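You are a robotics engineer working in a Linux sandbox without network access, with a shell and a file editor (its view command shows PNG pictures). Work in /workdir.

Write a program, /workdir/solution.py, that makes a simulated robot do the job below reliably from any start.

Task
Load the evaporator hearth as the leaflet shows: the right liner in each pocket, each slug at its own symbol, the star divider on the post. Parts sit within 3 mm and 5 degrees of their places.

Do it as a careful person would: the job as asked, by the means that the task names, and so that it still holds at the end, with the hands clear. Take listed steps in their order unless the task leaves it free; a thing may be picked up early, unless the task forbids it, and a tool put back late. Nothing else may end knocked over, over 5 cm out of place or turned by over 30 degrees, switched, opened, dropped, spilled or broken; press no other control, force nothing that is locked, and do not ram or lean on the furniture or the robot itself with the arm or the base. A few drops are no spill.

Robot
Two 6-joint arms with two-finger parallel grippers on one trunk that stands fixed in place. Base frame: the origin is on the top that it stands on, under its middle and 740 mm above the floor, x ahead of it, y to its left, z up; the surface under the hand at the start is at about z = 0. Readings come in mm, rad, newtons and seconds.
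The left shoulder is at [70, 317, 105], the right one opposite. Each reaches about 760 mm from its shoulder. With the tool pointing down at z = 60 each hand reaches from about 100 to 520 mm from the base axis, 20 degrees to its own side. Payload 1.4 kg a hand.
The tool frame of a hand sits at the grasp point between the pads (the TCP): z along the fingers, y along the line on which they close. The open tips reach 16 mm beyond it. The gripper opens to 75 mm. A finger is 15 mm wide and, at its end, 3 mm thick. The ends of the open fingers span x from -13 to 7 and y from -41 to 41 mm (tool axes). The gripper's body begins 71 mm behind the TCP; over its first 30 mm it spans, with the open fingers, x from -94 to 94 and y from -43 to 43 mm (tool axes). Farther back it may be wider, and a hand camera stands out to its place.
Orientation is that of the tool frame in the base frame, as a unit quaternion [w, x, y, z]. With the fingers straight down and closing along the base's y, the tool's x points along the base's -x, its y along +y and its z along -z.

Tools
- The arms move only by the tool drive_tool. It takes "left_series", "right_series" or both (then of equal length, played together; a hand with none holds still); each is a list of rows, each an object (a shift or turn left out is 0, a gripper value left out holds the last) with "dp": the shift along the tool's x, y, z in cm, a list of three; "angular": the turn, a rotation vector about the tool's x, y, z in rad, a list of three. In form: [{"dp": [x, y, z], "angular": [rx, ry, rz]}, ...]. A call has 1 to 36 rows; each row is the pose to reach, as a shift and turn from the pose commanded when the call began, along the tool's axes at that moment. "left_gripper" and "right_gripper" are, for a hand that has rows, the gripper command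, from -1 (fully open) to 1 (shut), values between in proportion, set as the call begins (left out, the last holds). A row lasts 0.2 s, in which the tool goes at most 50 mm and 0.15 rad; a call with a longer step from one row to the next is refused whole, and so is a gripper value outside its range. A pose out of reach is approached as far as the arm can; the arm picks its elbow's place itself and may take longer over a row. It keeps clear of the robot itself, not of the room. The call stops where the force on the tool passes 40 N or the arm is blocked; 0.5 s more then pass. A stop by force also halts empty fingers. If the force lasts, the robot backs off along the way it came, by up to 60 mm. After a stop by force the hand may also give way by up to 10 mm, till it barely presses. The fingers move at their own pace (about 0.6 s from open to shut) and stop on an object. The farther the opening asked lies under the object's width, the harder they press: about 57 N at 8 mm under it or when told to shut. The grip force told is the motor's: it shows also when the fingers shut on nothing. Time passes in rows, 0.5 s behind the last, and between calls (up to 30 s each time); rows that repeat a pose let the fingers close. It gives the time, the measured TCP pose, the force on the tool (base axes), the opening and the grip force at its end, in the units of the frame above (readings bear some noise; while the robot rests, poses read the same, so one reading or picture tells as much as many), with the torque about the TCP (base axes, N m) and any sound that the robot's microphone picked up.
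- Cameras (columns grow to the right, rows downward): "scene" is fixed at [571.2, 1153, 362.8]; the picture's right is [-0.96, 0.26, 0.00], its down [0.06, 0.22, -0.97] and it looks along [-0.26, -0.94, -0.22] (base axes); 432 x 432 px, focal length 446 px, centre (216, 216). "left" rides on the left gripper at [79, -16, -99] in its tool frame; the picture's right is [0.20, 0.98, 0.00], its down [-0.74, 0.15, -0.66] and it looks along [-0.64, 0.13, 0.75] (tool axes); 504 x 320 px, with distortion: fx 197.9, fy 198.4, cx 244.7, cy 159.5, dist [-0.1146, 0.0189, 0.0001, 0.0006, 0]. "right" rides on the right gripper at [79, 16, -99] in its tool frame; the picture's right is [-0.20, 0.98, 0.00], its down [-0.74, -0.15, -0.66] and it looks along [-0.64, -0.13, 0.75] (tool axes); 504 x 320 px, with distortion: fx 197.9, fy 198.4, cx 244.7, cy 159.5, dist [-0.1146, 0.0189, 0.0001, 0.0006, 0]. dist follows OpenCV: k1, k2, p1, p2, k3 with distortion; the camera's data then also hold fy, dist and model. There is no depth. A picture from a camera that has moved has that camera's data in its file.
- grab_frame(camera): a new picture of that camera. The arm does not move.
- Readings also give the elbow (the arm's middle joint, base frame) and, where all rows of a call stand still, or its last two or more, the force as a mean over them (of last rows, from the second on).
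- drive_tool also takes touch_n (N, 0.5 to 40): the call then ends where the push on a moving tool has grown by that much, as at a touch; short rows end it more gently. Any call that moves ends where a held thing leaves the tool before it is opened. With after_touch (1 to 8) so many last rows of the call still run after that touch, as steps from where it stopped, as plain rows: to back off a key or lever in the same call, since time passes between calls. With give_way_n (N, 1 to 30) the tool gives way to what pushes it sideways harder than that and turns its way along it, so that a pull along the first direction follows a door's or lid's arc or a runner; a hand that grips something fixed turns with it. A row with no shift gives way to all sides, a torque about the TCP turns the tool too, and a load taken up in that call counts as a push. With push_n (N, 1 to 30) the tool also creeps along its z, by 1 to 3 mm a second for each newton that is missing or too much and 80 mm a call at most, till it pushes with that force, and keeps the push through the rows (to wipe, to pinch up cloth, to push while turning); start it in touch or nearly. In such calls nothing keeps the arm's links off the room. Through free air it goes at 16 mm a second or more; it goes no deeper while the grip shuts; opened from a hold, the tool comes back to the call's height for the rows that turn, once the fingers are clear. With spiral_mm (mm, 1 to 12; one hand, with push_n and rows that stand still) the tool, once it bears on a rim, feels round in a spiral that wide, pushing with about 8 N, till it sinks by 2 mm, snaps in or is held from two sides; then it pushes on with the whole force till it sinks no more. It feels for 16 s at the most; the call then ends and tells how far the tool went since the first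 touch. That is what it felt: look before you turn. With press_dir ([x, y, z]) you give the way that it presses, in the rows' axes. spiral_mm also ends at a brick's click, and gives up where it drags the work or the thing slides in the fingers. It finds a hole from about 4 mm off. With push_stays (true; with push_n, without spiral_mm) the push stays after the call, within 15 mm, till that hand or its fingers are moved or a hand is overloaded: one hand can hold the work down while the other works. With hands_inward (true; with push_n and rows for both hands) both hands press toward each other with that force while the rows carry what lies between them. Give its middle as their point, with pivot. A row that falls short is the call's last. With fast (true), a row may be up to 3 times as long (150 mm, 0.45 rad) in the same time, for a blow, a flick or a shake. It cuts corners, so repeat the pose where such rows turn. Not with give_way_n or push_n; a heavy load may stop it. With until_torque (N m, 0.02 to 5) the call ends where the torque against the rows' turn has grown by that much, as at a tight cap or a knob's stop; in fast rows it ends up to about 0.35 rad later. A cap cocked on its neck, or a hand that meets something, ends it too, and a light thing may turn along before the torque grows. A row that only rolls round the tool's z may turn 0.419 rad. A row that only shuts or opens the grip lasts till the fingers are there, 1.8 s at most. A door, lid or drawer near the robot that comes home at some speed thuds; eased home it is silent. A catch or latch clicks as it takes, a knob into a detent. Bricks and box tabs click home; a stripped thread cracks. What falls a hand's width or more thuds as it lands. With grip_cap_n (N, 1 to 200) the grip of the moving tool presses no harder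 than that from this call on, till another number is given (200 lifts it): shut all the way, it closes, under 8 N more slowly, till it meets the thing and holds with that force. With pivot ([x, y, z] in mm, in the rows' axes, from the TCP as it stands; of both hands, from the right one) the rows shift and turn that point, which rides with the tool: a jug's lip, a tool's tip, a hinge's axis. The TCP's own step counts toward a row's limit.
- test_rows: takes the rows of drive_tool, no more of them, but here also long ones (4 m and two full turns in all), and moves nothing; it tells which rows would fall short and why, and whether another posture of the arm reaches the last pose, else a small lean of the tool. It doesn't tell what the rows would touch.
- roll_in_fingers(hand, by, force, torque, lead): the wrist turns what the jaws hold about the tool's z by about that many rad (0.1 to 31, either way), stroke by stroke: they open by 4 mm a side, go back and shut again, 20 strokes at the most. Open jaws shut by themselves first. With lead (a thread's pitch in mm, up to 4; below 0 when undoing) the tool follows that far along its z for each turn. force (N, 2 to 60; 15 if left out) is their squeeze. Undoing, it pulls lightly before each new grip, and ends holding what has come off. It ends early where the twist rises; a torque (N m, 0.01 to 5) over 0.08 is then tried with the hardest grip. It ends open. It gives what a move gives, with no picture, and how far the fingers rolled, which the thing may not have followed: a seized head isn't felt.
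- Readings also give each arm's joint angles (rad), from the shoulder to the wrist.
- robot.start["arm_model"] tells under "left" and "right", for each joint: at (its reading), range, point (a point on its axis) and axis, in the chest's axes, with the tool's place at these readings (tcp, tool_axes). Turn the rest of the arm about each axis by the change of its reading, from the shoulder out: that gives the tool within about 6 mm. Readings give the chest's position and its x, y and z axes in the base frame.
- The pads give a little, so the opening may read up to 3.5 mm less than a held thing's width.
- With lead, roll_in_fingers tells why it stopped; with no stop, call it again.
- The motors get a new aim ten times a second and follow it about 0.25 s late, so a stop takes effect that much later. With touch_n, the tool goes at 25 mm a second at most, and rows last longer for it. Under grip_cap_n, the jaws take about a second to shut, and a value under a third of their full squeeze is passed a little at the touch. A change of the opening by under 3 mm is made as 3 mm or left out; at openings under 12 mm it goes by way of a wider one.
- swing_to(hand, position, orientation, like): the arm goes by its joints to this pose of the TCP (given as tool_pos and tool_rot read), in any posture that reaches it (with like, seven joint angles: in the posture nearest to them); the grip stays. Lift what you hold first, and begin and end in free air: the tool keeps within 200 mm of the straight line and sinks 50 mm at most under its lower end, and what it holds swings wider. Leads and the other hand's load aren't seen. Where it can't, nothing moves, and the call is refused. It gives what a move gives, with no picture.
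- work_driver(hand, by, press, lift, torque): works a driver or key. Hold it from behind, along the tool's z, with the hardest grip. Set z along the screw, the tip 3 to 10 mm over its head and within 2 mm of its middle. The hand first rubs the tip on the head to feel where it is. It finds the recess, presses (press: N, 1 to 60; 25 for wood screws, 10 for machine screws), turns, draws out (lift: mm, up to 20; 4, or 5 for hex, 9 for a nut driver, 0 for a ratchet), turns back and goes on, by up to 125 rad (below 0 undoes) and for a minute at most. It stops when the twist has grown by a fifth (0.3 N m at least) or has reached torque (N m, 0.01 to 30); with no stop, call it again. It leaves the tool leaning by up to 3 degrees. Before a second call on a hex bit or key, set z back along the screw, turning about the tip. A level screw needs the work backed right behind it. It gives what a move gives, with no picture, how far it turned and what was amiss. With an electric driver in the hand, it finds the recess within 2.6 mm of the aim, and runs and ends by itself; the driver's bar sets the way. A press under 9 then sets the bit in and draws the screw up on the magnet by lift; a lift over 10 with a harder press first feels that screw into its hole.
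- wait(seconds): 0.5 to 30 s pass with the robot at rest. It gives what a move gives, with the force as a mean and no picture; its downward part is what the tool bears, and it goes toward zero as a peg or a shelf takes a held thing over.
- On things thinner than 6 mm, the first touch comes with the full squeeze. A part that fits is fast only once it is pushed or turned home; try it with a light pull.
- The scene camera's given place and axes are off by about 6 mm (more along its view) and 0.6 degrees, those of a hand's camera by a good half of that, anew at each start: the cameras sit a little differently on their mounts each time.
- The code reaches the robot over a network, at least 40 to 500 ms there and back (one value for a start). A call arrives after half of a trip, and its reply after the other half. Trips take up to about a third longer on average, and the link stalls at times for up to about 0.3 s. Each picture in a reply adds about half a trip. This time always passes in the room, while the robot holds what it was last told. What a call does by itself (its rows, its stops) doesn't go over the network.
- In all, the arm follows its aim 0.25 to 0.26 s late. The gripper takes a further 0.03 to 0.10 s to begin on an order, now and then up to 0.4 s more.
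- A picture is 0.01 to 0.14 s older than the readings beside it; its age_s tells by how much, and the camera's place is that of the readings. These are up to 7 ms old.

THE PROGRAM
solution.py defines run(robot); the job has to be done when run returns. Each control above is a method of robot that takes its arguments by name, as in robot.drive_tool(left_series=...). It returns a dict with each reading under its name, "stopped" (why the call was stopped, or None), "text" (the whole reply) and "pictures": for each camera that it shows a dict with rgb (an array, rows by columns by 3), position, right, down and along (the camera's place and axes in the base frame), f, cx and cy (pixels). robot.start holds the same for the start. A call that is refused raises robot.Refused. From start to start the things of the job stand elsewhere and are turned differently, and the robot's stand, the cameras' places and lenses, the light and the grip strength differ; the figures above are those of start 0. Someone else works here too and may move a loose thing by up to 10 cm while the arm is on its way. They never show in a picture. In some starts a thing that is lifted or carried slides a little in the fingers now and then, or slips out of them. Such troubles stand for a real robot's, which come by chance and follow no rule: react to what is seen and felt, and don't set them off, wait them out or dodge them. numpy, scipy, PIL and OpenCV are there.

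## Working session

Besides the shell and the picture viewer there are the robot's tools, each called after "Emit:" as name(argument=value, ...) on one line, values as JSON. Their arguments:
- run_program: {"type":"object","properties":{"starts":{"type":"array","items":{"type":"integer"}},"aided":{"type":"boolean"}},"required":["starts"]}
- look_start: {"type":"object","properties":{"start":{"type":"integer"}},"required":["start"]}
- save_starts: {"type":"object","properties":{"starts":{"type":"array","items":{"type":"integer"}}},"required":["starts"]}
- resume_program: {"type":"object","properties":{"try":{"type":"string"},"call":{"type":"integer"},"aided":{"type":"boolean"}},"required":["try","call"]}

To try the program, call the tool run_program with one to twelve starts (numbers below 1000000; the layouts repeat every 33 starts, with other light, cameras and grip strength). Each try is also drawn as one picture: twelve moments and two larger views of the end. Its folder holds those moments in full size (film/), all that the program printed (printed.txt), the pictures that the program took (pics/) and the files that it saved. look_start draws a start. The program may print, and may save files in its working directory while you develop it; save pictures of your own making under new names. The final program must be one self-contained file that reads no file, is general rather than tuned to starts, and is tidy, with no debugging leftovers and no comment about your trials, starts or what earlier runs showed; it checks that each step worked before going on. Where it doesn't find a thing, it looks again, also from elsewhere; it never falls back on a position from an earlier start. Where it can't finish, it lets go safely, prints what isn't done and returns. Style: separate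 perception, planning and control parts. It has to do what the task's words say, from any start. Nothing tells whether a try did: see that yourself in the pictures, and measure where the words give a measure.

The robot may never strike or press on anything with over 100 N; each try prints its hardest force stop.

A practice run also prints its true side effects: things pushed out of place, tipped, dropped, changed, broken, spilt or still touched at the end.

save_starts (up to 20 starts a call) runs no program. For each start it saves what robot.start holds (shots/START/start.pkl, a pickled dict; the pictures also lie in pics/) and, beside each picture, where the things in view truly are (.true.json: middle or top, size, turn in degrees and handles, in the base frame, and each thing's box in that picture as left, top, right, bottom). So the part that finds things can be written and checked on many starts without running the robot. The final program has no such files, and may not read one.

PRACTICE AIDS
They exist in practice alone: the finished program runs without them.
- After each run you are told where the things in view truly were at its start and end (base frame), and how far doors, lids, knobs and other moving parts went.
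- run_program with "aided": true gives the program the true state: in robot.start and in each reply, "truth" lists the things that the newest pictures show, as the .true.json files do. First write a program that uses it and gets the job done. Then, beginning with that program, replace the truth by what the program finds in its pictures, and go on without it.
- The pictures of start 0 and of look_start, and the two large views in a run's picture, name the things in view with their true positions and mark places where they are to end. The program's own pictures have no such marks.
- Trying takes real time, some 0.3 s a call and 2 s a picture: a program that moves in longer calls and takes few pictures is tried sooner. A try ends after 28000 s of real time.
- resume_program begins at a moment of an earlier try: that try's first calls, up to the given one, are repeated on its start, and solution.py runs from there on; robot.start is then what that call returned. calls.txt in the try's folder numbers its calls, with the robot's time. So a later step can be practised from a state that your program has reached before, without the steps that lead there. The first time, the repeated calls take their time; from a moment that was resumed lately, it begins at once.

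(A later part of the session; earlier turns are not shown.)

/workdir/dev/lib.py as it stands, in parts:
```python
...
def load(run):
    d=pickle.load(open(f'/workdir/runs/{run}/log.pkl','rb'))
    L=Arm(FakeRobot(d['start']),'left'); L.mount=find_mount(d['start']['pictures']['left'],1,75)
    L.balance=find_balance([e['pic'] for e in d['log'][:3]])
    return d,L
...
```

Emit:
run_program(starts=[330,331,332,333,334,335,336,337,338,339,340,341])

```text
start 330: the program ran to its end; ended at 792 s after 372 calls; force stops 0; side effects: none; picture: runs/031_start330/film.png
truly, at the start (base frame, mm): molybdenum liner middle [554.0, 340.0, 16.0], turned -169.0 degrees; gold slug middle [172.0, 40.0, 16.0], turned -81.0 degrees; graphite liner middle [610.0, 421.0, 16.0], turned -169.0 degrees; titanium slug middle [129.0, 117.0, 16.0], turned -117.0 degrees; alumina liner middle [472.0, 396.0, 16.0], turned -169.0 degrees; germanium slug middle [206.0, 159.0, 16.0], turned -99.0 degrees; graphite liner middle [485.0, 327.0, 16.0], turned -169.0 degrees; aluminium slug middle [112.0, 57.0, 16.0], turned -108.0 degrees; molybdenum liner middle [541.0, 409.0, 16.0], turned -169.0 degrees; copper slug middle [147.0, 176.0, 16.0], turned -126.0 degrees; graphite liner middle [622.0, 353.0, 16.0], turned -169.0 degrees; silica slug middle [189.0, 100.0, 16.0], turned -90.0 degrees; star divider middle [272.0, -202.0, 23.0], turned 4.0 degrees; leaflet middle [623.0, 19.0, 133.0], turned -142.0 degrees; slug tray middle [159.0, 108.0, 6.0], turned -106.0 degrees; liner tray middle [547.0, 374.0, 6.0], turned -169.0 degrees
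truly, at the end (base frame, mm): molybdenum liner middle [418.0, 211.0, 53.0], turned 171.0 degrees; gold slug middle [332.0, 235.0, 57.0], turned -23.0 degrees; graphite liner middle [318.0, 184.0, 53.0], turned 163.0 degrees; titanium slug middle [318.0, 184.0, 57.0], turned -74.0 degrees; alumina liner middle [355.0, 148.0, 53.0], turned 141.0 degrees; germanium slug middle [355.0, 148.0, 57.0], turned -85.0 degrees; graphite liner middle [404.0, 161.0, 53.0], turned 161.0 degrees; aluminium slug middle [404.0, 161.0, 57.0], turned -110.0 degrees; molybdenum liner middle [331.0, 235.0, 53.0], turned 160.0 degrees; copper slug middle [418.0, 211.0, 57.0], turned -23.0 degrees; graphite liner middle [381.0, 248.0, 53.0], turned 169.0 degrees; silica slug middle [381.0, 248.0, 57.0], turned -33.0 degrees; star divider middle [368.0, 198.0, 79.0], turned 105.0 degrees; glove box middle [-60.0, -647.0, 35.0], turned -131.0 degrees
The hearth is loaded.

start 331: the program ran to its end; ended at 562 s after 337 calls; force stops 0; side effects: none; picture: runs/031_start331/film.png
truly, at the start (base frame, mm): molybdenum liner middle [583.0, 406.0, 16.0], turned -103.0 degrees; gold slug middle [119.0, 66.0, 16.0], turned -116.0 degrees; graphite liner middle [532.0, 490.0, 16.0], turned -103.0 degrees; titanium slug middle [128.0, 153.0, 16.0], turned -152.0 degrees; alumina liner middle [499.0, 354.0, 16.0], turned -103.0 degrees; germanium slug middle [215.0, 144.0, 16.0], turned -134.0 degrees; graphite liner middle [567.0, 338.0, 16.0], turned -103.0 degrees; aluminium slug middle [80.0, 114.0, 16.0], turned -143.0 degrees; molybdenum liner middle [515.0, 422.0, 16.0], turned -103.0 degrees; copper slug middle [176.0, 192.0, 16.0], turned -161.0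 degrees; graphite liner middle [600.0, 474.0, 16.0], turned -103.0 degrees; silica slug middle [167.0, 105.0, 16.0], turned -125.0 degrees; star divider middle [248.0, -94.0, 23.0], turned 107.0 degrees; leaflet middle [583.0, 66.0, 133.0], turned -138.0 degrees; liner tray middle [549.0, 414.0, 6.0], turned -103.0 degrees; slug tray middle [147.0, 129.0, 6.0], turned -141.0 degrees
truly, at the end (base frame, mm): molybdenum liner middle [331.0, 234.0, 53.0], turned -134.0 degrees; gold slug middle [331.0, 235.0, 57.0], turned -88.0 degrees; graphite liner middle [318.0, 185.0, 53.0], turned -152.0 degrees; titanium slug middle [318.0, 185.0, 57.0], turned -64.0 degrees; alumina liner middle [354.0, 148.0, 53.0], turned -134.0 degrees; germanium slug middle [355.0, 148.0, 57.0], turned -120.0 degrees; graphite liner middle [404.0, 161.0, 53.0], turned -135.0 degrees; aluminium slug middle [405.0, 162.0, 57.0], turned -115.0 degrees; molybdenum liner middle [418.0, 212.0, 53.0], turned -135.0 degrees; copper slug middle [418.0, 213.0, 57.0], turned -72.0 degrees; graphite liner middle [382.0, 248.0, 53.0], turned -135.0 degrees; silica slug middle [382.0, 248.0, 57.0], turned -67.0 degrees; star divider middle [367.0, 198.0, 79.0], turned 165.0 degrees; glove box middle [-60.0, -647.0, 35.0], turned -131.0 degrees
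The hearth is loaded.

start 332: the program ran to its end; ended at 621 s after 357 calls; force stops 0; side effects: none; picture: runs/031_start332/film.png
truly, at the start (base frame, mm): molybdenum liner middle [461.0, 435.0, 16.0], turned -161.0 degrees; gold slug middle [159.0, 54.0, 16.0], turned -88.0 degrees; graphite liner middle [504.0, 524.0, 16.0], turned -161.0 degrees; titanium slug middle [126.0, 135.0, 16.0], turned -124.0 degrees; alumina liner middle [372.0, 479.0, 16.0], turned -161.0 degrees; germanium slug middle [207.0, 168.0, 16.0], turned -106.0 degrees; graphite liner middle [395.0, 413.0, 16.0], turned -161.0 degrees; aluminium slug middle [102.0, 78.0, 16.0], turned -115.0 degrees; molybdenum liner middle [438.0, 501.0, 16.0], turned -161.0 degrees; copper slug middle [150.0, 193.0, 16.0], turned -133.0 degrees; graphite liner middle [527.0, 458.0, 16.0], turned -161.0 degrees; silica slug middle [183.0, 111.0, 16.0], turned -97.0 degrees; star divider middle [230.0, -98.0, 23.0], turned -127.0 degrees; liner tray middle [450.0, 468.0, 6.0], turned -161.0 degrees; leaflet middle [572.0, 18.0, 133.0], turned -126.0 degrees
truly, at the end (base frame, mm): molybdenum liner middle [417.0, 212.0, 53.0], turned 170.0 degrees; gold slug middle [331.0, 234.0, 57.0], turned -27.0 degrees; graphite liner middle [381.0, 248.0, 53.0], turned 166.0 degrees; titanium slug middle [318.0, 185.0, 57.0], turned -53.0 degrees; alumina liner middle [354.0, 148.0, 53.0], turned 137.0 degrees; germanium slug middle [354.0, 148.0, 57.0], turned -89.0 degrees; graphite liner middle [405.0, 161.0, 53.0], turned 153.0 degrees; aluminium slug middle [405.0, 161.0, 57.0], turned -102.0 degrees; molybdenum liner middle [331.0, 235.0, 53.0], turned 152.0 degrees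; copper slug middle [417.0, 212.0, 57.0], turned -146.0 degrees; graphite liner middle [317.0, 185.0, 53.0], turned 165.0 degrees; silica slug middle [381.0, 248.0, 57.0], turned -57.0 degrees; star divider middle [368.0, 198.0, 79.0], turned -75.0 degrees; glove box middle [-60.0, -647.0, 35.0], turned -131.0 degrees; liner tray middle [450.0, 468.0, 6.0], turned -161.0 degrees
Trouble: the left arm was stopped: stopped in row 5 (left hand): the held thing left the tool; the commanded pose is now the measured one
Trouble: the left arm was stopped: stopped in row 5 (left hand): the held thing left the tool; the commanded pose is now the measured one
The hearth is loaded.

start 333: the program ran to its end; ended at 626 s after 342 calls; force stops 0; side effects: none; picture: runs/031_start333/film.png
truly, at the start (base frame, mm): molybdenum liner middle [474.0, 395.0, 16.0], turned -123.0 degrees; gold slug middle [208.0, -33.0, 16.0], turned -105.0 degrees; graphite liner middle [454.0, 492.0, 16.0], turned -123.0 degrees; titanium slug middle [201.0, 54.0, 16.0], turned -141.0 degrees; alumina liner middle [377.0, 375.0, 16.0], turned -123.0 degrees; germanium slug middle [288.0, 61.0, 16.0], turned -123.0 degrees; graphite liner middle [435.0, 336.0, 16.0], turned -123.0 degrees; aluminium slug middle [161.0, 7.0, 16.0], turned -132.0 degrees; molybdenum liner middle [415.0, 433.0, 16.0], turned -123.0 degrees; copper slug middle [241.0, 101.0, 16.0], turned -150.0 degrees; graphite liner middle [512.0, 453.0, 16.0], turned -123.0 degrees; silica slug middle [248.0, 14.0, 16.0], turned -114.0 degrees; star divider middle [296.0, -181.0, 23.0], turned 65.0 degrees; liner tray middle [444.0, 414.0, 6.0], turned -123.0 degrees; slug tray middle [224.0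, 34.0, 6.0], turned -130.0 degrees; leaflet middle [598.0, 27.0, 133.0], turned -122.0 degrees
truly, at the end (base frame, mm): molybdenum liner middle [331.0, 235.0, 53.0], turned -155.0 degrees; gold slug middle [330.0, 235.0, 57.0], turned -47.0 degrees; graphite liner middle [317.0, 185.0, 53.0], turned -169.0 degrees; titanium slug middle [317.0, 185.0, 57.0], turned -98.0 degrees; alumina liner middle [355.0, 148.0, 53.0], turned -163.0 degrees; germanium slug middle [355.0, 147.0, 57.0], turned -112.0 degrees; graphite liner middle [405.0, 161.0, 53.0], turned -158.0 degrees; aluminium slug middle [405.0, 161.0, 57.0], turned -91.0 degrees; molybdenum liner middle [418.0, 212.0, 53.0], turned -156.0 degrees; copper slug middle [418.0, 212.0, 57.0], turned -122.0 degrees; graphite liner middle [381.0, 248.0, 53.0], turned -158.0 degrees; silica slug middle [381.0, 248.0, 57.0], turned -72.0 degrees; star divider middle [368.0, 198.0, 79.0], turned 105.0 degrees; glove box middle [-60.0, -647.0, 35.0], turned -131.0 degrees; liner tray middle [444.0, 414.0, 6.0], turned -123.0 degrees
Trouble: the left arm was stopped: stopped in row 8 (left hand): the held thing left the tool; the commanded pose is now the measured one
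The hearth is loaded.

start 334: the program ran to its end; ended at 553 s after 343 calls; force stops 0; side effects: none; picture: runs/031_start334/film.png
truly, at the start (base frame, mm): molybdenum liner middle [560.0, 353.0, 16.0], turned -110.0 degrees; gold slug middle [110.0, 61.0, 16.0], turned -149.0 degrees; graphite liner middle [518.0, 443.0, 16.0], turned -110.0 degrees; titanium slug middle [165.0, 129.0, 16.0], turned 175.0 degrees; alumina liner middle [471.0, 311.0, 16.0], turned -110.0 degrees; germanium slug middle [233.0, 74.0, 16.0], turned -167.0 degrees; graphite liner middle [537.0, 288.0, 16.0], turned -110.0 degrees; aluminium slug middle [104.0, 122.0, 16.0], turned -176.0 degrees; molybdenum liner middle [494.0, 377.0, 16.0], turned -110.0 degrees; copper slug middle [227.0, 135.0, 16.0], turned 166.0 degrees; graphite liner middle [584.0, 419.0, 16.0], turned -110.0 degrees; silica slug middle [172.0, 67.0, 16.0], turned -158.0 degrees; star divider middle [250.0, -165.0, 23.0], turned -139.0 degrees; liner tray middle [527.0, 365.0, 6.0], turned -110.0 degrees; leaflet middle [582.0, 74.0, 133.0], turned -136.0 degrees; slug tray middle [168.0, 98.0, 6.0], turned -174.0 degrees
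truly, at the end (base frame, mm): molybdenum liner middle [331.0, 235.0, 53.0], turned -125.0 degrees; gold slug middle [330.0, 234.0, 57.0], turned -108.0 degrees; graphite liner middle [317.0, 184.0, 53.0], turned -164.0 degrees; titanium slug middle [317.0, 184.0, 57.0], turned -166.0 degrees; alumina liner middle [354.0, 148.0, 53.0], turned -137.0 degrees; germanium slug middle [354.0, 148.0, 57.0], turned -130.0 degrees; graphite liner middle [405.0, 161.0, 53.0], turned -129.0 degrees; aluminium slug middle [405.0, 161.0, 57.0], turned -88.0 degrees; molybdenum liner middle [418.0, 211.0, 53.0], turned -126.0 degrees; copper slug middle [418.0, 212.0, 57.0], turned -166.0 degrees; graphite liner middle [381.0, 248.0, 53.0], turned -128.0 degrees; silica slug middle [381.0, 248.0, 57.0], turned -102.0 degrees; star divider middle [368.0, 198.0, 79.0], turned -75.0 degrees; glove box middle [-60.0, -647.0, 35.0], turned -131.0 degrees
Trouble: the left arm was stopped: stopped in row 5 (left hand): the held thing left the tool; the commanded pose is now the measured one
The hearth is loaded.

start 335: the program ran to its end; ended at 584 s after 349 calls; force stops 0; side effects: none; picture: runs/031_start335/film.png
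truly, at the start (base frame, mm): molybdenum liner middle [555.0, 322.0, 16.0], turned -160.0 degrees; gold slug middle [182.0, 17.0, 16.0], turned -100.0 degrees; graphite liner middle [597.0, 411.0, 16.0], turned -160.0 degrees; titanium slug middle [168.0, 103.0, 16.0], turned -136.0 degrees; alumina liner middle [465.0, 364.0, 16.0], turned -160.0 degrees; germanium slug middle [254.0, 118.0, 16.0], turned -118.0 degrees; graphite liner middle [489.0, 298.0, 16.0], turned -160.0 degrees; aluminium slug middle [132.0, 53.0, 16.0], turned -127.0 degrees; molybdenum liner middle [531.0, 388.0, 16.0], turned -160.0 degrees; copper slug middle [204.0, 154.0, 16.0], turned -145.0 degrees; graphite liner middle [621.0, 345.0, 16.0], turned -160.0 degrees; silica slug middle [218.0, 68.0, 16.0], turned -109.0 degrees; star divider middle [260.0, -160.0, 23.0], turned 117.0 degrees; leaflet middle [588.0, -15.0, 133.0], turned -137.0 degrees; slug tray middle [193.0, 85.0, 6.0], turned -125.0 degrees; liner tray middle [543.0, 355.0, 6.0], turned -160.0 degrees
truly, at the end (base frame, mm): molybdenum liner middle [331.0, 235.0, 53.0], turned -178.0 degrees; gold slug middle [331.0, 235.0, 57.0], turned -58.0 degrees; graphite liner middle [317.0, 184.0, 53.0], turned 171.0 degrees; titanium slug middle [317.0, 184.0, 57.0], turned -111.0 degrees; alumina liner middle [354.0, 147.0, 53.0], turned 170.0 degrees; germanium slug middle [354.0, 148.0, 57.0], turned -56.0 degrees; graphite liner middle [404.0, 161.0, 53.0], turned -178.0 degrees; aluminium slug middle [404.0, 161.0, 57.0], turned -81.0 degrees; molybdenum liner middle [418.0, 212.0, 53.0], turned 168.0 degrees; copper slug middle [417.0, 211.0, 57.0], turned -118.0 degrees; graphite liner middle [381.0,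 248.0, 53.0], turned -174.0 degrees; silica slug middle [381.0, 248.0, 57.0], turned -66.0 degrees; star divider middle [368.0, 198.0, 79.0], turned 165.0 degrees; glove box middle [-60.0, -647.0, 35.0], turned -131.0 degrees
The hearth is loaded.

start 336: the program ran to its end; ended at 669 s after 383 calls; force stops 0; side effects: none; picture: runs/031_start336/film.png
truly, at the start (base frame, mm): molybdenum liner middle [262.0, 481.0, 16.0], turned -80.0 degrees; gold slug middle [164.0, -36.0, 16.0], turned -75.0 degrees; graphite liner middle [181.0, 537.0, 16.0], turned -80.0 degrees; titanium slug middle [114.0, 36.0, 16.0], turned -111.0 degrees; alumina liner middle [206.0, 400.0, 16.0], turned -80.0 degrees; germanium slug middle [185.0, 87.0, 16.0], turned -93.0 degrees; graphite liner middle [274.0, 412.0, 16.0], turned -80.0 degrees; aluminium slug middle [103.0, -25.0, 16.0], turned -102.0 degrees; molybdenum liner middle [193.0, 468.0, 16.0], turned -80.0 degrees; copper slug middle [124.0, 97.0, 16.0], turned -120.0 degrees; graphite liner middle [250.0, 550.0, 16.0], turned -80.0 degrees; silica slug middle [175.0, 25.0, 16.0], turned -84.0 degrees; star divider middle [385.0, -154.0, 23.0], turned 14.0 degrees; leaflet middle [542.0, 243.0, 133.0], turned -86.0 degrees; liner tray middle [228.0, 475.0, 6.0], turned -80.0 degrees; slug tray middle [144.0, 31.0, 6.0], turned -100.0 degrees
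truly, at the end (base frame, mm): molybdenum liner middle [218.0, 250.0, 53.0], turned 176.0 degrees; gold slug middle [218.0, 250.0, 57.0], turned -58.0 degrees; graphite liner middle [244.0, 205.0, 53.0], turned -169.0 degrees; titanium slug middle [244.0, 205.0, 57.0], turned -93.0 degrees; alumina liner middle [296.0, 205.0, 53.0], turned -106.0 degrees; germanium slug middle [295.0, 205.0, 57.0], turned -62.0 degrees; graphite liner middle [322.0, 250.0, 53.0], turned -123.0 degrees; aluminium slug middle [322.0, 250.0, 57.0], turned 67.0 degrees; molybdenum liner middle [296.0, 295.0, 53.0], turned -139.0 degrees; copper slug middle [296.0, 296.0, 57.0], turned -46.0 degrees; graphite liner middle [244.0, 295.0, 53.0], turned -107.0 degrees; silica slug middle [244.0, 295.0, 57.0], turned 11.0 degrees; star divider middle [270.0, 250.0, 79.0], turned 150.0 degrees; liner tray middle [228.0, 475.0, 6.0], turned -80.0 degrees
Trouble: the left arm was stopped: stopped in row 5 (left hand): the held thing left the tool; the commanded pose is now the measured one
The hearth is loaded.

start 337: the program ran to its end; ended at 580 s after 346 calls; force stops 0; side effects: none; picture: runs/031_start337/film.png
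truly, at the start (base frame, mm): molybdenum liner middle [566.0, 396.0, 16.0], turned -138.0 degrees; gold slug middle [128.0, 28.0, 16.0], turned -131.0 degrees; graphite liner middle [571.0, 495.0, 16.0], turned -138.0 degrees; titanium slug middle [159.0, 110.0, 16.0], turned -167.0 degrees; alumina liner middle [467.0, 401.0, 16.0], turned -138.0 degrees; germanium slug middle [241.0, 78.0, 16.0], turned -149.0 degrees; graphite liner middle [514.0, 349.0, 16.0], turned -138.0 degrees; aluminium slug middle [103.0, 85.0, 16.0], turned -158.0 degrees; molybdenum liner middle [519.0, 448.0, 16.0], turned -138.0 degrees; copper slug middle [216.0, 135.0, 16.0], turned -176.0 degrees; graphite liner middle [618.0, 443.0, 16.0], turned -138.0 degrees; silica slug middle [184.0, 53.0, 16.0], turned -140.0 degrees; star divider middle [222.0, -183.0, 23.0], turned -158.0 degrees; leaflet middle [555.0, 46.0, 133.0], turned -139.0 degrees; slug tray middle [172.0, 81.0, 6.0], turned -156.0 degrees; liner tray middle [542.0, 422.0, 6.0], turned -138.0 degrees
truly, at the end (base frame, mm): molybdenum liner middle [331.0, 235.0, 53.0], turned -166.0 degrees; gold slug middle [330.0, 235.0, 57.0], turned -85.0 degrees; graphite liner middle [317.0, 185.0, 53.0], turned 171.0 degrees; titanium slug middle [317.0, 184.0, 57.0], turned -116.0 degrees; alumina liner middle [354.0, 148.0, 53.0], turned 179.0 degrees; germanium slug middle [354.0, 148.0, 57.0], turned -118.0 degrees; graphite liner middle [405.0, 161.0, 53.0], turned -165.0 degrees; aluminium slug middle [405.0, 161.0, 57.0], turned -52.0 degrees; molybdenum liner middle [419.0, 212.0, 53.0], turned -164.0 degrees; copper slug middle [418.0, 212.0, 57.0], turned -146.0 degrees; graphite liner middle [381.0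, 248.0, 53.0], turned -165.0 degrees; silica slug middle [381.0, 248.0, 57.0], turned -81.0 degrees; star divider middle [367.0, 198.0, 79.0], turned -75.0 degrees; glove box middle [-60.0, -647.0, 35.0], turned -131.0 degrees
The hearth is loaded.

start 338: the program ran to its end; ended at 736 s after 388 calls; force stops 0; side effects: none; picture: runs/031_start338/film.png
truly, at the start (base frame, mm): molybdenum liner middle [555.0, 269.0, 16.0], turned -133.0 degrees; gold slug middle [129.0, -136.0, 16.0], turned -119.0 degrees; graphite liner middle [551.0, 368.0, 16.0], turned -133.0 degrees; titanium slug middle [142.0, -50.0, 16.0], turned -155.0 degrees; alumina liner middle [456.0, 265.0, 16.0], turned -133.0 degrees; germanium slug middle [229.0, -63.0, 16.0], turned -137.0 degrees; graphite liner middle [508.0, 217.0, 16.0], turned -133.0 degrees; aluminium slug middle [92.0, -86.0, 16.0], turned -146.0 degrees; molybdenum liner middle [504.0, 316.0, 16.0], turned -133.0 degrees; copper slug middle [192.0, -13.0, 16.0], turned -164.0 degrees; graphite liner middle [603.0, 320.0, 16.0], turned -133.0 degrees; silica slug middle [179.0, -100.0, 16.0], turned -128.0 degrees; star divider middle [306.0, -243.0, 23.0], turned -159.0 degrees; liner tray middle [530.0, 292.0, 6.0], turned -133.0 degrees; slug tray middle [161.0, -75.0, 6.0], turned -144.0 degrees; leaflet middle [570.0, -57.0, 133.0], turned -135.0 degrees
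truly, at the end (base frame, mm): molybdenum liner middle [261.0, 164.0, 53.0], turned -167.0 degrees; gold slug middle [260.0, 164.0, 57.0], turned -120.0 degrees; graphite liner middle [247.0, 114.0, 53.0], turned -177.0 degrees; titanium slug middle [246.0, 114.0, 57.0], turned -127.0 degrees; alumina liner middle [284.0, 77.0, 53.0], turned -178.0 degrees; germanium slug middle [284.0, 77.0, 57.0], turned -124.0 degrees; graphite liner middle [334.0, 91.0, 53.0], turned -165.0 degrees; aluminium slug middle [334.0, 91.0, 57.0], turned -103.0 degrees; molybdenum liner middle [347.0, 141.0, 53.0], turned -164.0 degrees; copper slug middle [347.0, 141.0, 57.0], turned -121.0 degrees; graphite liner middle [311.0, 178.0, 53.0], turned -167.0 degrees; silica slug middle [311.0, 177.0, 57.0], turned -88.0 degrees; star divider middle [297.0, 127.0, 79.0], turned -75.0 degrees; glove box middle [-131.0, -718.0, 35.0], turned -131.0 degrees
The hearth is loaded.

start 339: the program ran to its end; ended at 668 s after 343 calls; force stops 0; side effects: none; picture: runs/031_start339/film.png
truly, at the start (base frame, mm): molybdenum liner middle [609.0, 387.0, 16.0], turned -105.0 degrees; gold slug middle [164.0, 22.0, 16.0], turned -97.0 degrees; graphite liner middle [559.0, 473.0, 16.0], turned -105.0 degrees; titanium slug middle [143.0, 107.0, 16.0], turned -133.0 degrees; alumina liner middle [523.0, 338.0, 16.0], turned -105.0 degrees; germanium slug middle [229.0, 127.0, 16.0], turned -115.0 degrees; graphite liner middle [591.0, 320.0, 16.0], turned -105.0 degrees; aluminium slug middle [111.0, 54.0, 16.0], turned -124.0 degrees; molybdenum liner middle [541.0, 406.0, 16.0], turned -105.0 degrees; copper slug middle [176.0, 160.0, 16.0], turned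 -142.0 degrees; graphite liner middle [627.0, 455.0, 16.0], turned -105.0 degrees; silica slug middle [196.0, 74.0, 16.0], turned -106.0 degrees; star divider middle [293.0, -101.0, 23.0], turned -26.0 degrees; leaflet middle [625.0, 26.0, 133.0], turned -135.0 degrees; slug tray middle [170.0, 91.0, 6.0], turned -122.0 degrees
truly, at the end (base frame, mm): molybdenum liner middle [331.0, 234.0, 53.0], turned -134.0 degrees; gold slug middle [331.0, 235.0, 57.0], turned -34.0 degrees; graphite liner middle [404.0, 161.0, 53.0], turned -146.0 degrees; titanium slug middle [317.0, 185.0, 57.0], turned -99.0 degrees; alumina liner middle [354.0, 147.0, 53.0], turned -133.0 degrees; germanium slug middle [354.0, 147.0, 57.0], turned -98.0 degrees; graphite liner middle [317.0, 185.0, 53.0], turned -133.0 degrees; aluminium slug middle [404.0, 161.0, 57.0], turned -108.0 degrees; molybdenum liner middle [417.0, 212.0, 53.0], turned -135.0 degrees; copper slug middle [418.0, 212.0, 57.0], turned -68.0 degrees; graphite liner middle [381.0, 249.0, 53.0], turned -134.0 degrees; silica slug middle [381.0, 249.0, 57.0], turned -58.0 degrees; star divider middle [368.0, 198.0, 79.0], turned -15.0 degrees; glove box middle [-60.0, -647.0, 35.0], turned -131.0 degrees
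Trouble: the left arm was stopped: stopped in row 6 (left hand): the held thing left the tool; the commanded pose is now the measured one
The hearth is loaded.

start 340: the program ran to its end; ended at 717 s after 378 calls; force stops 0; side effects: none; picture: runs/031_start340/film.png
truly, at the start (base frame, mm): molybdenum liner middle [506.0, 446.0, 16.0], turned -132.0 degrees; gold slug middle [127.0, 90.0, 16.0], turned -118.0 degrees; graphite liner middle [501.0, 545.0, 16.0], turned -132.0 degrees; titanium slug middle [139.0, 176.0, 16.0], turned -154.0 degrees; alumina liner middle [407.0, 441.0, 16.0], turned -132.0 degrees; germanium slug middle [226.0, 164.0, 16.0], turned -136.0 degrees; graphite liner middle [459.0, 394.0, 16.0], turned -132.0 degrees; aluminium slug middle [90.0, 139.0, 16.0], turned -145.0 degrees; molybdenum liner middle [454.0, 493.0, 16.0], turned -132.0 degrees; copper slug middle [189.0, 214.0, 16.0], turned -163.0 degrees; graphite liner middle [553.0, 498.0, 16.0], turned -132.0 degrees; silica slug middle [177.0, 127.0, 16.0], turned -127.0 degrees; star divider middle [277.0, -210.0, 23.0], turned 134.0 degrees; leaflet middle [529.0, 30.0, 133.0], turned -132.0 degrees; liner tray middle [480.0, 469.0, 6.0], turned -132.0 degrees
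truly, at the end (base frame, mm): molybdenum liner middle [331.0, 235.0, 53.0], turned -164.0 degrees; gold slug middle [330.0, 235.0, 57.0], turned -65.0 degrees; graphite liner middle [317.0, 184.0, 53.0], turned -180.0 degrees; titanium slug middle [317.0, 184.0, 57.0], turned -173.0 degrees; alumina liner middle [354.0, 148.0, 53.0], turned -172.0 degrees; germanium slug middle [354.0, 147.0, 57.0], turned -123.0 degrees; graphite liner middle [404.0, 161.0, 53.0], turned -166.0 degrees; aluminium slug middle [404.0, 161.0, 57.0], turned -43.0 degrees; molybdenum liner middle [418.0, 211.0, 53.0], turned -178.0 degrees; copper slug middle [418.0, 212.0, 57.0], turned -89.0 degrees; graphite liner middle [381.0, 248.0, 53.0], turned -162.0 degrees; silica slug middle [382.0, 248.0, 57.0], turned -84.0 degrees; star divider middle [368.0, 198.0, 79.0], turned -75.0 degrees; glove box middle [-60.0, -647.0, 35.0], turned -131.0 degrees; liner tray middle [480.0, 469.0, 6.0], turned -132.0 degrees; slug tray middle [157.0, 151.0, 6.0], turned -143.0 degrees
The hearth is loaded.

start 341: the program ran to its end; ended at 611 s after 372 calls; force stops 0; side effects: none; picture: runs/031_start341/film.png
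truly, at the start (base frame, mm): molybdenum liner middle [459.0, 275.0, 16.0], turned -158.0 degrees; gold slug middle [158.0, -137.0, 16.0], turned -114.0 degrees; graphite liner middle [497.0, 366.0, 16.0], turned -158.0 degrees; titanium slug middle [164.0, -49.0, 16.0], turned -150.0 degrees; alumina liner middle [367.0, 313.0, 16.0], turned -158.0 degrees; germanium slug middle [252.0, -55.0, 16.0], turned -132.0 degrees; graphite liner middle [394.0, 249.0, 16.0], turned -158.0 degrees; aluminium slug middle [118.0, -90.0, 16.0], turned -141.0 degrees; molybdenum liner middle [432.0, 340.0, 16.0], turned -158.0 degrees; copper slug middle [211.0, -9.0, 16.0], turned -159.0 degrees; graphite liner middle [523.0, 302.0, 16.0], turned -158.0 degrees; silica slug middle [205.0, -96.0, 16.0], turned -123.0 degrees; star divider middle [283.0, -279.0, 23.0], turned 93.0 degrees; liner tray middle [445.0, 308.0, 6.0], turned -158.0 degrees; slug tray middle [185.0, -73.0, 6.0], turned -139.0 degrees; leaflet middle [538.0, -32.0, 133.0], turned -139.0 degrees
truly, at the end (base frame, mm): molybdenum liner middle [260.0, 164.0, 53.0], turned 167.0 degrees; gold slug middle [260.0, 165.0, 57.0], turned -75.0 degrees; graphite liner middle [247.0, 114.0, 53.0], turned 154.0 degrees; titanium slug middle [246.0, 114.0, 57.0], turned -125.0 degrees; alumina liner middle [283.0, 77.0, 53.0], turned 156.0 degrees; germanium slug middle [283.0, 77.0, 57.0], turned -122.0 degrees; graphite liner middle [334.0, 91.0, 53.0], turned 169.0 degrees; aluminium slug middle [334.0, 91.0, 57.0], turned -99.0 degrees; molybdenum liner middle [347.0, 141.0, 53.0], turned 168.0 degrees; copper slug middle [347.0, 141.0, 57.0], turned -117.0 degrees; graphite liner middle [310.0, 177.0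, 53.0], turned 169.0 degrees; silica slug middle [310.0, 178.0, 57.0], turned -80.0 degrees; star divider middle [297.0, 128.0, 79.0], turned 165.0 degrees; glove box middle [-131.0, -718.0, 35.0], turned -131.0 degrees
The hearth is loaded.
```

```bash
cd /workdir && ls runs/031_start332 runs/031_start332/film | head -40; ls runs/031_start332/pics | tail -8; cat runs/031_start332/printed.txt; tail -4 runs/031_start332/calls.txt | cut -c1-200; md5sum solution.py; cp solution.py /workdir/dev/final_031.py
```

```text
runs/031_start332:
calls.txt
film
film.png
pics
printed.txt
solution.py

runs/031_start332/film:
00_0s.png
01_39s.png
02_64s.png
03_89s.png
04_117s.png
05_150s.png
06_201s.png
07_254s.png
08_323s.png
09_405s.png
10_504s.png
11_621s.png
389_left.json
389_left.png
391_left.json
391_left.png
392_left.json
392_left.png
400_left.json
400_left.png
Trouble: the left arm was stopped: stopped in row 5 (left hand): the held thing left the tool; the commanded pose is now the measured one
Trouble: the left arm was stopped: stopped in row 5 (left hand): the held thing left the tool; the commanded pose is now the measured one
The hearth is loaded.
354 611.8 s drive_tool
355 614.6 s drive_tool
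356 614.8 s grab_frame
357 621.4 s drive_tool
e91fa9ced68116d3e64257e03e60fc26  solution.py
```

View /workdir/runs/031_start332/film.png

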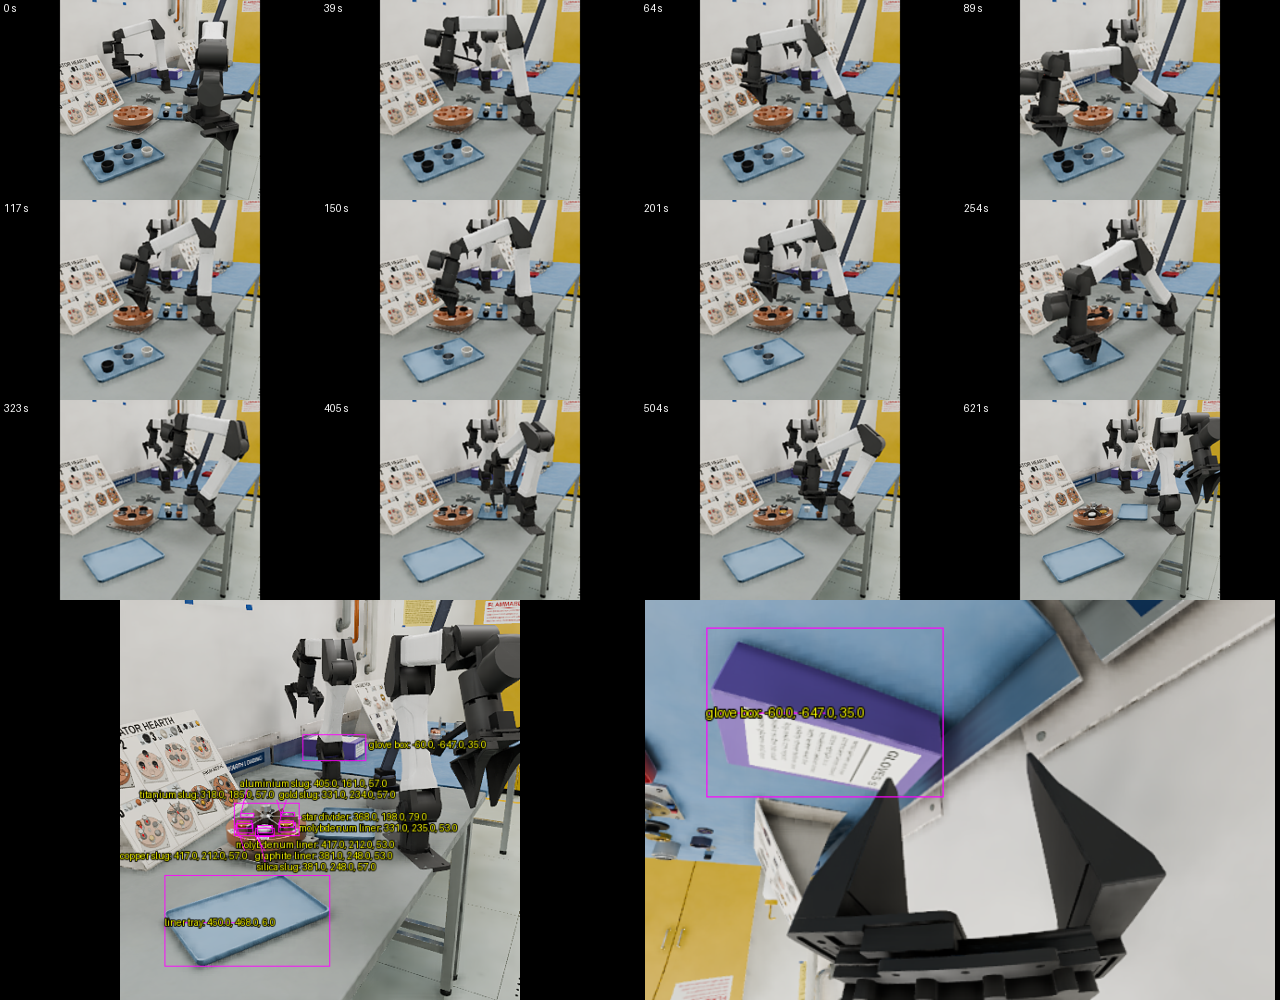

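```bash
cd /workdir && cat > dev/last.py <<'E'
import sys,glob,cv2,numpy as np
ims=[]
for d in sorted(glob.glob(f'/workdir/runs/{sys.argv[1]}_*')):
    f=sorted(glob.glob(d+'/pics/*_left.png'))[-2]
    im=cv2.imread(f)[:260,60:450].copy(); cv2.putText(im,d[-3:],(3,14),0,.5,(0,255,255),1,cv2.LINE_AA); ims.append(im)
while len(ims)%4: ims.append(0*ims[0])
cv2.imwrite('/workdir/view/a.png',np.vstack([np.hstack(ims[i:i+4]) for i in range(0,len(ims),4)]))
E
python3 dev/last.py 031
```

```text
(no output)
```

View /workdir/view/a.png

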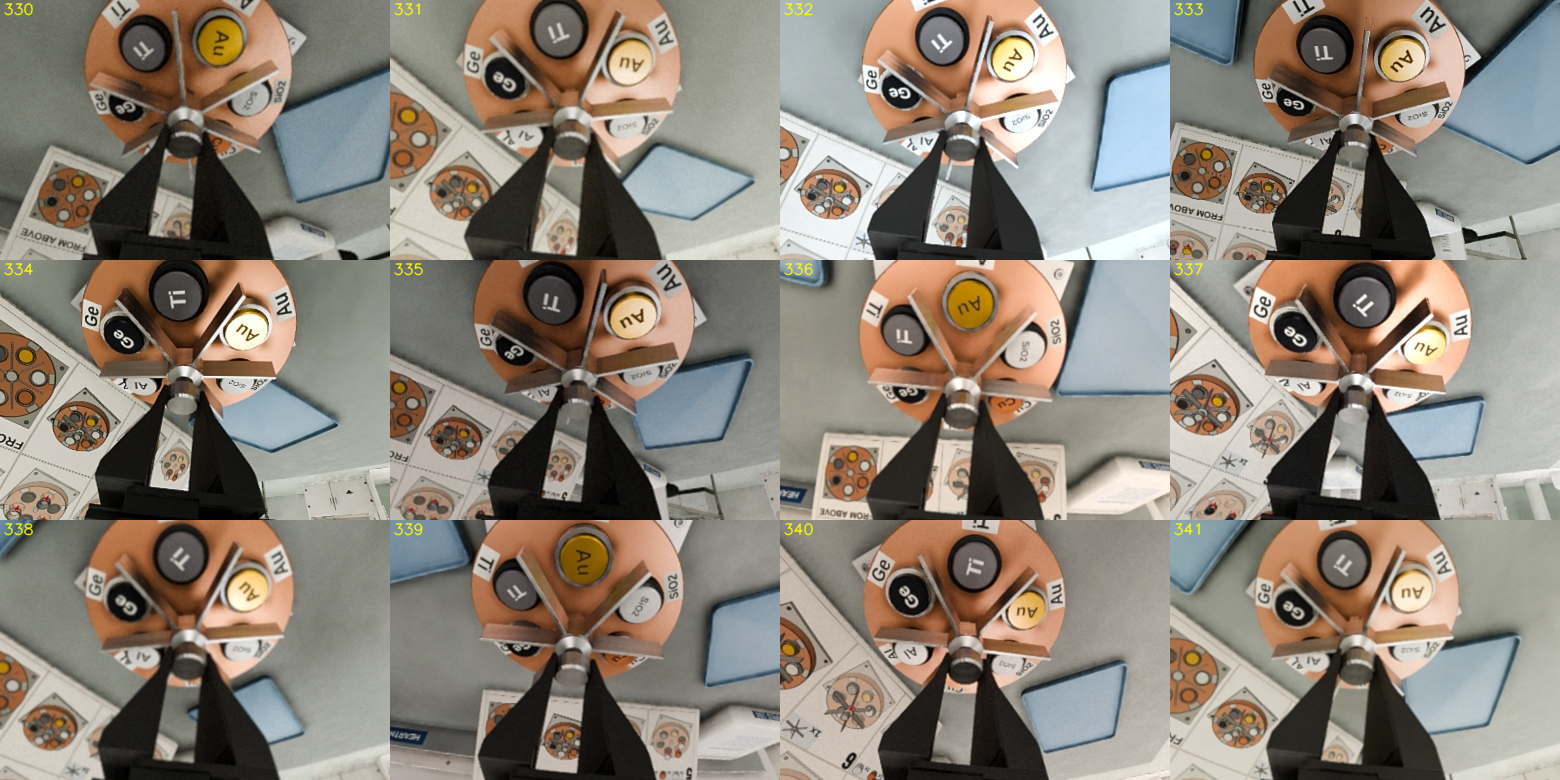

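```bash
cd /workdir && cat > /tmp/b.py <<'E'
import glob,cv2,numpy as np,json
# pictures whose camera is nearest to the leaflet's lower row
best=[]
for d,leaf in (('031_start334',(582,74)),('031_start340',(529,30)),('031_start337',(555,46))):
    for f in sorted(glob.glob(f'/workdir/runs/{d}/pics/*_left.json')):
        j=json.load(open(f)); p=np.array(j['position']); a=np.array(j['along'])
        t=np.array([leaf[0]-45,leaf[1]+45,70])-p; dist=np.linalg.norm(t)
        if t@a/dist>0.85: best.append((dist,f))
best.sort(); print(best[:4])
ims=[cv2.resize(cv2.imread(f[:-4]+'png')[::-1,::-1],None,fx=1.6,fy=1.6,interpolation=cv2.INTER_CUBIC) for _,f in best[:12:3]]
cv2.imwrite('/workdir/view/a.png',np.vstack([np.hstack(ims[:2]),np.hstack(ims[2:4])]))
E
python3 /tmp/b.py
```

```text
[(np.float64(219.90293313187067), '/workdir/runs/031_start340/pics/046_left.json'), (np.float64(224.35931003637893), '/workdir/runs/031_start340/pics/041_left.json'), (np.float64(228.85204827573645), '/workdir/runs/031_start340/pics/297_left.json'), (np.float64(231.55623507044677), '/workdir/runs/031_start340/pics/055_left.json')]
```

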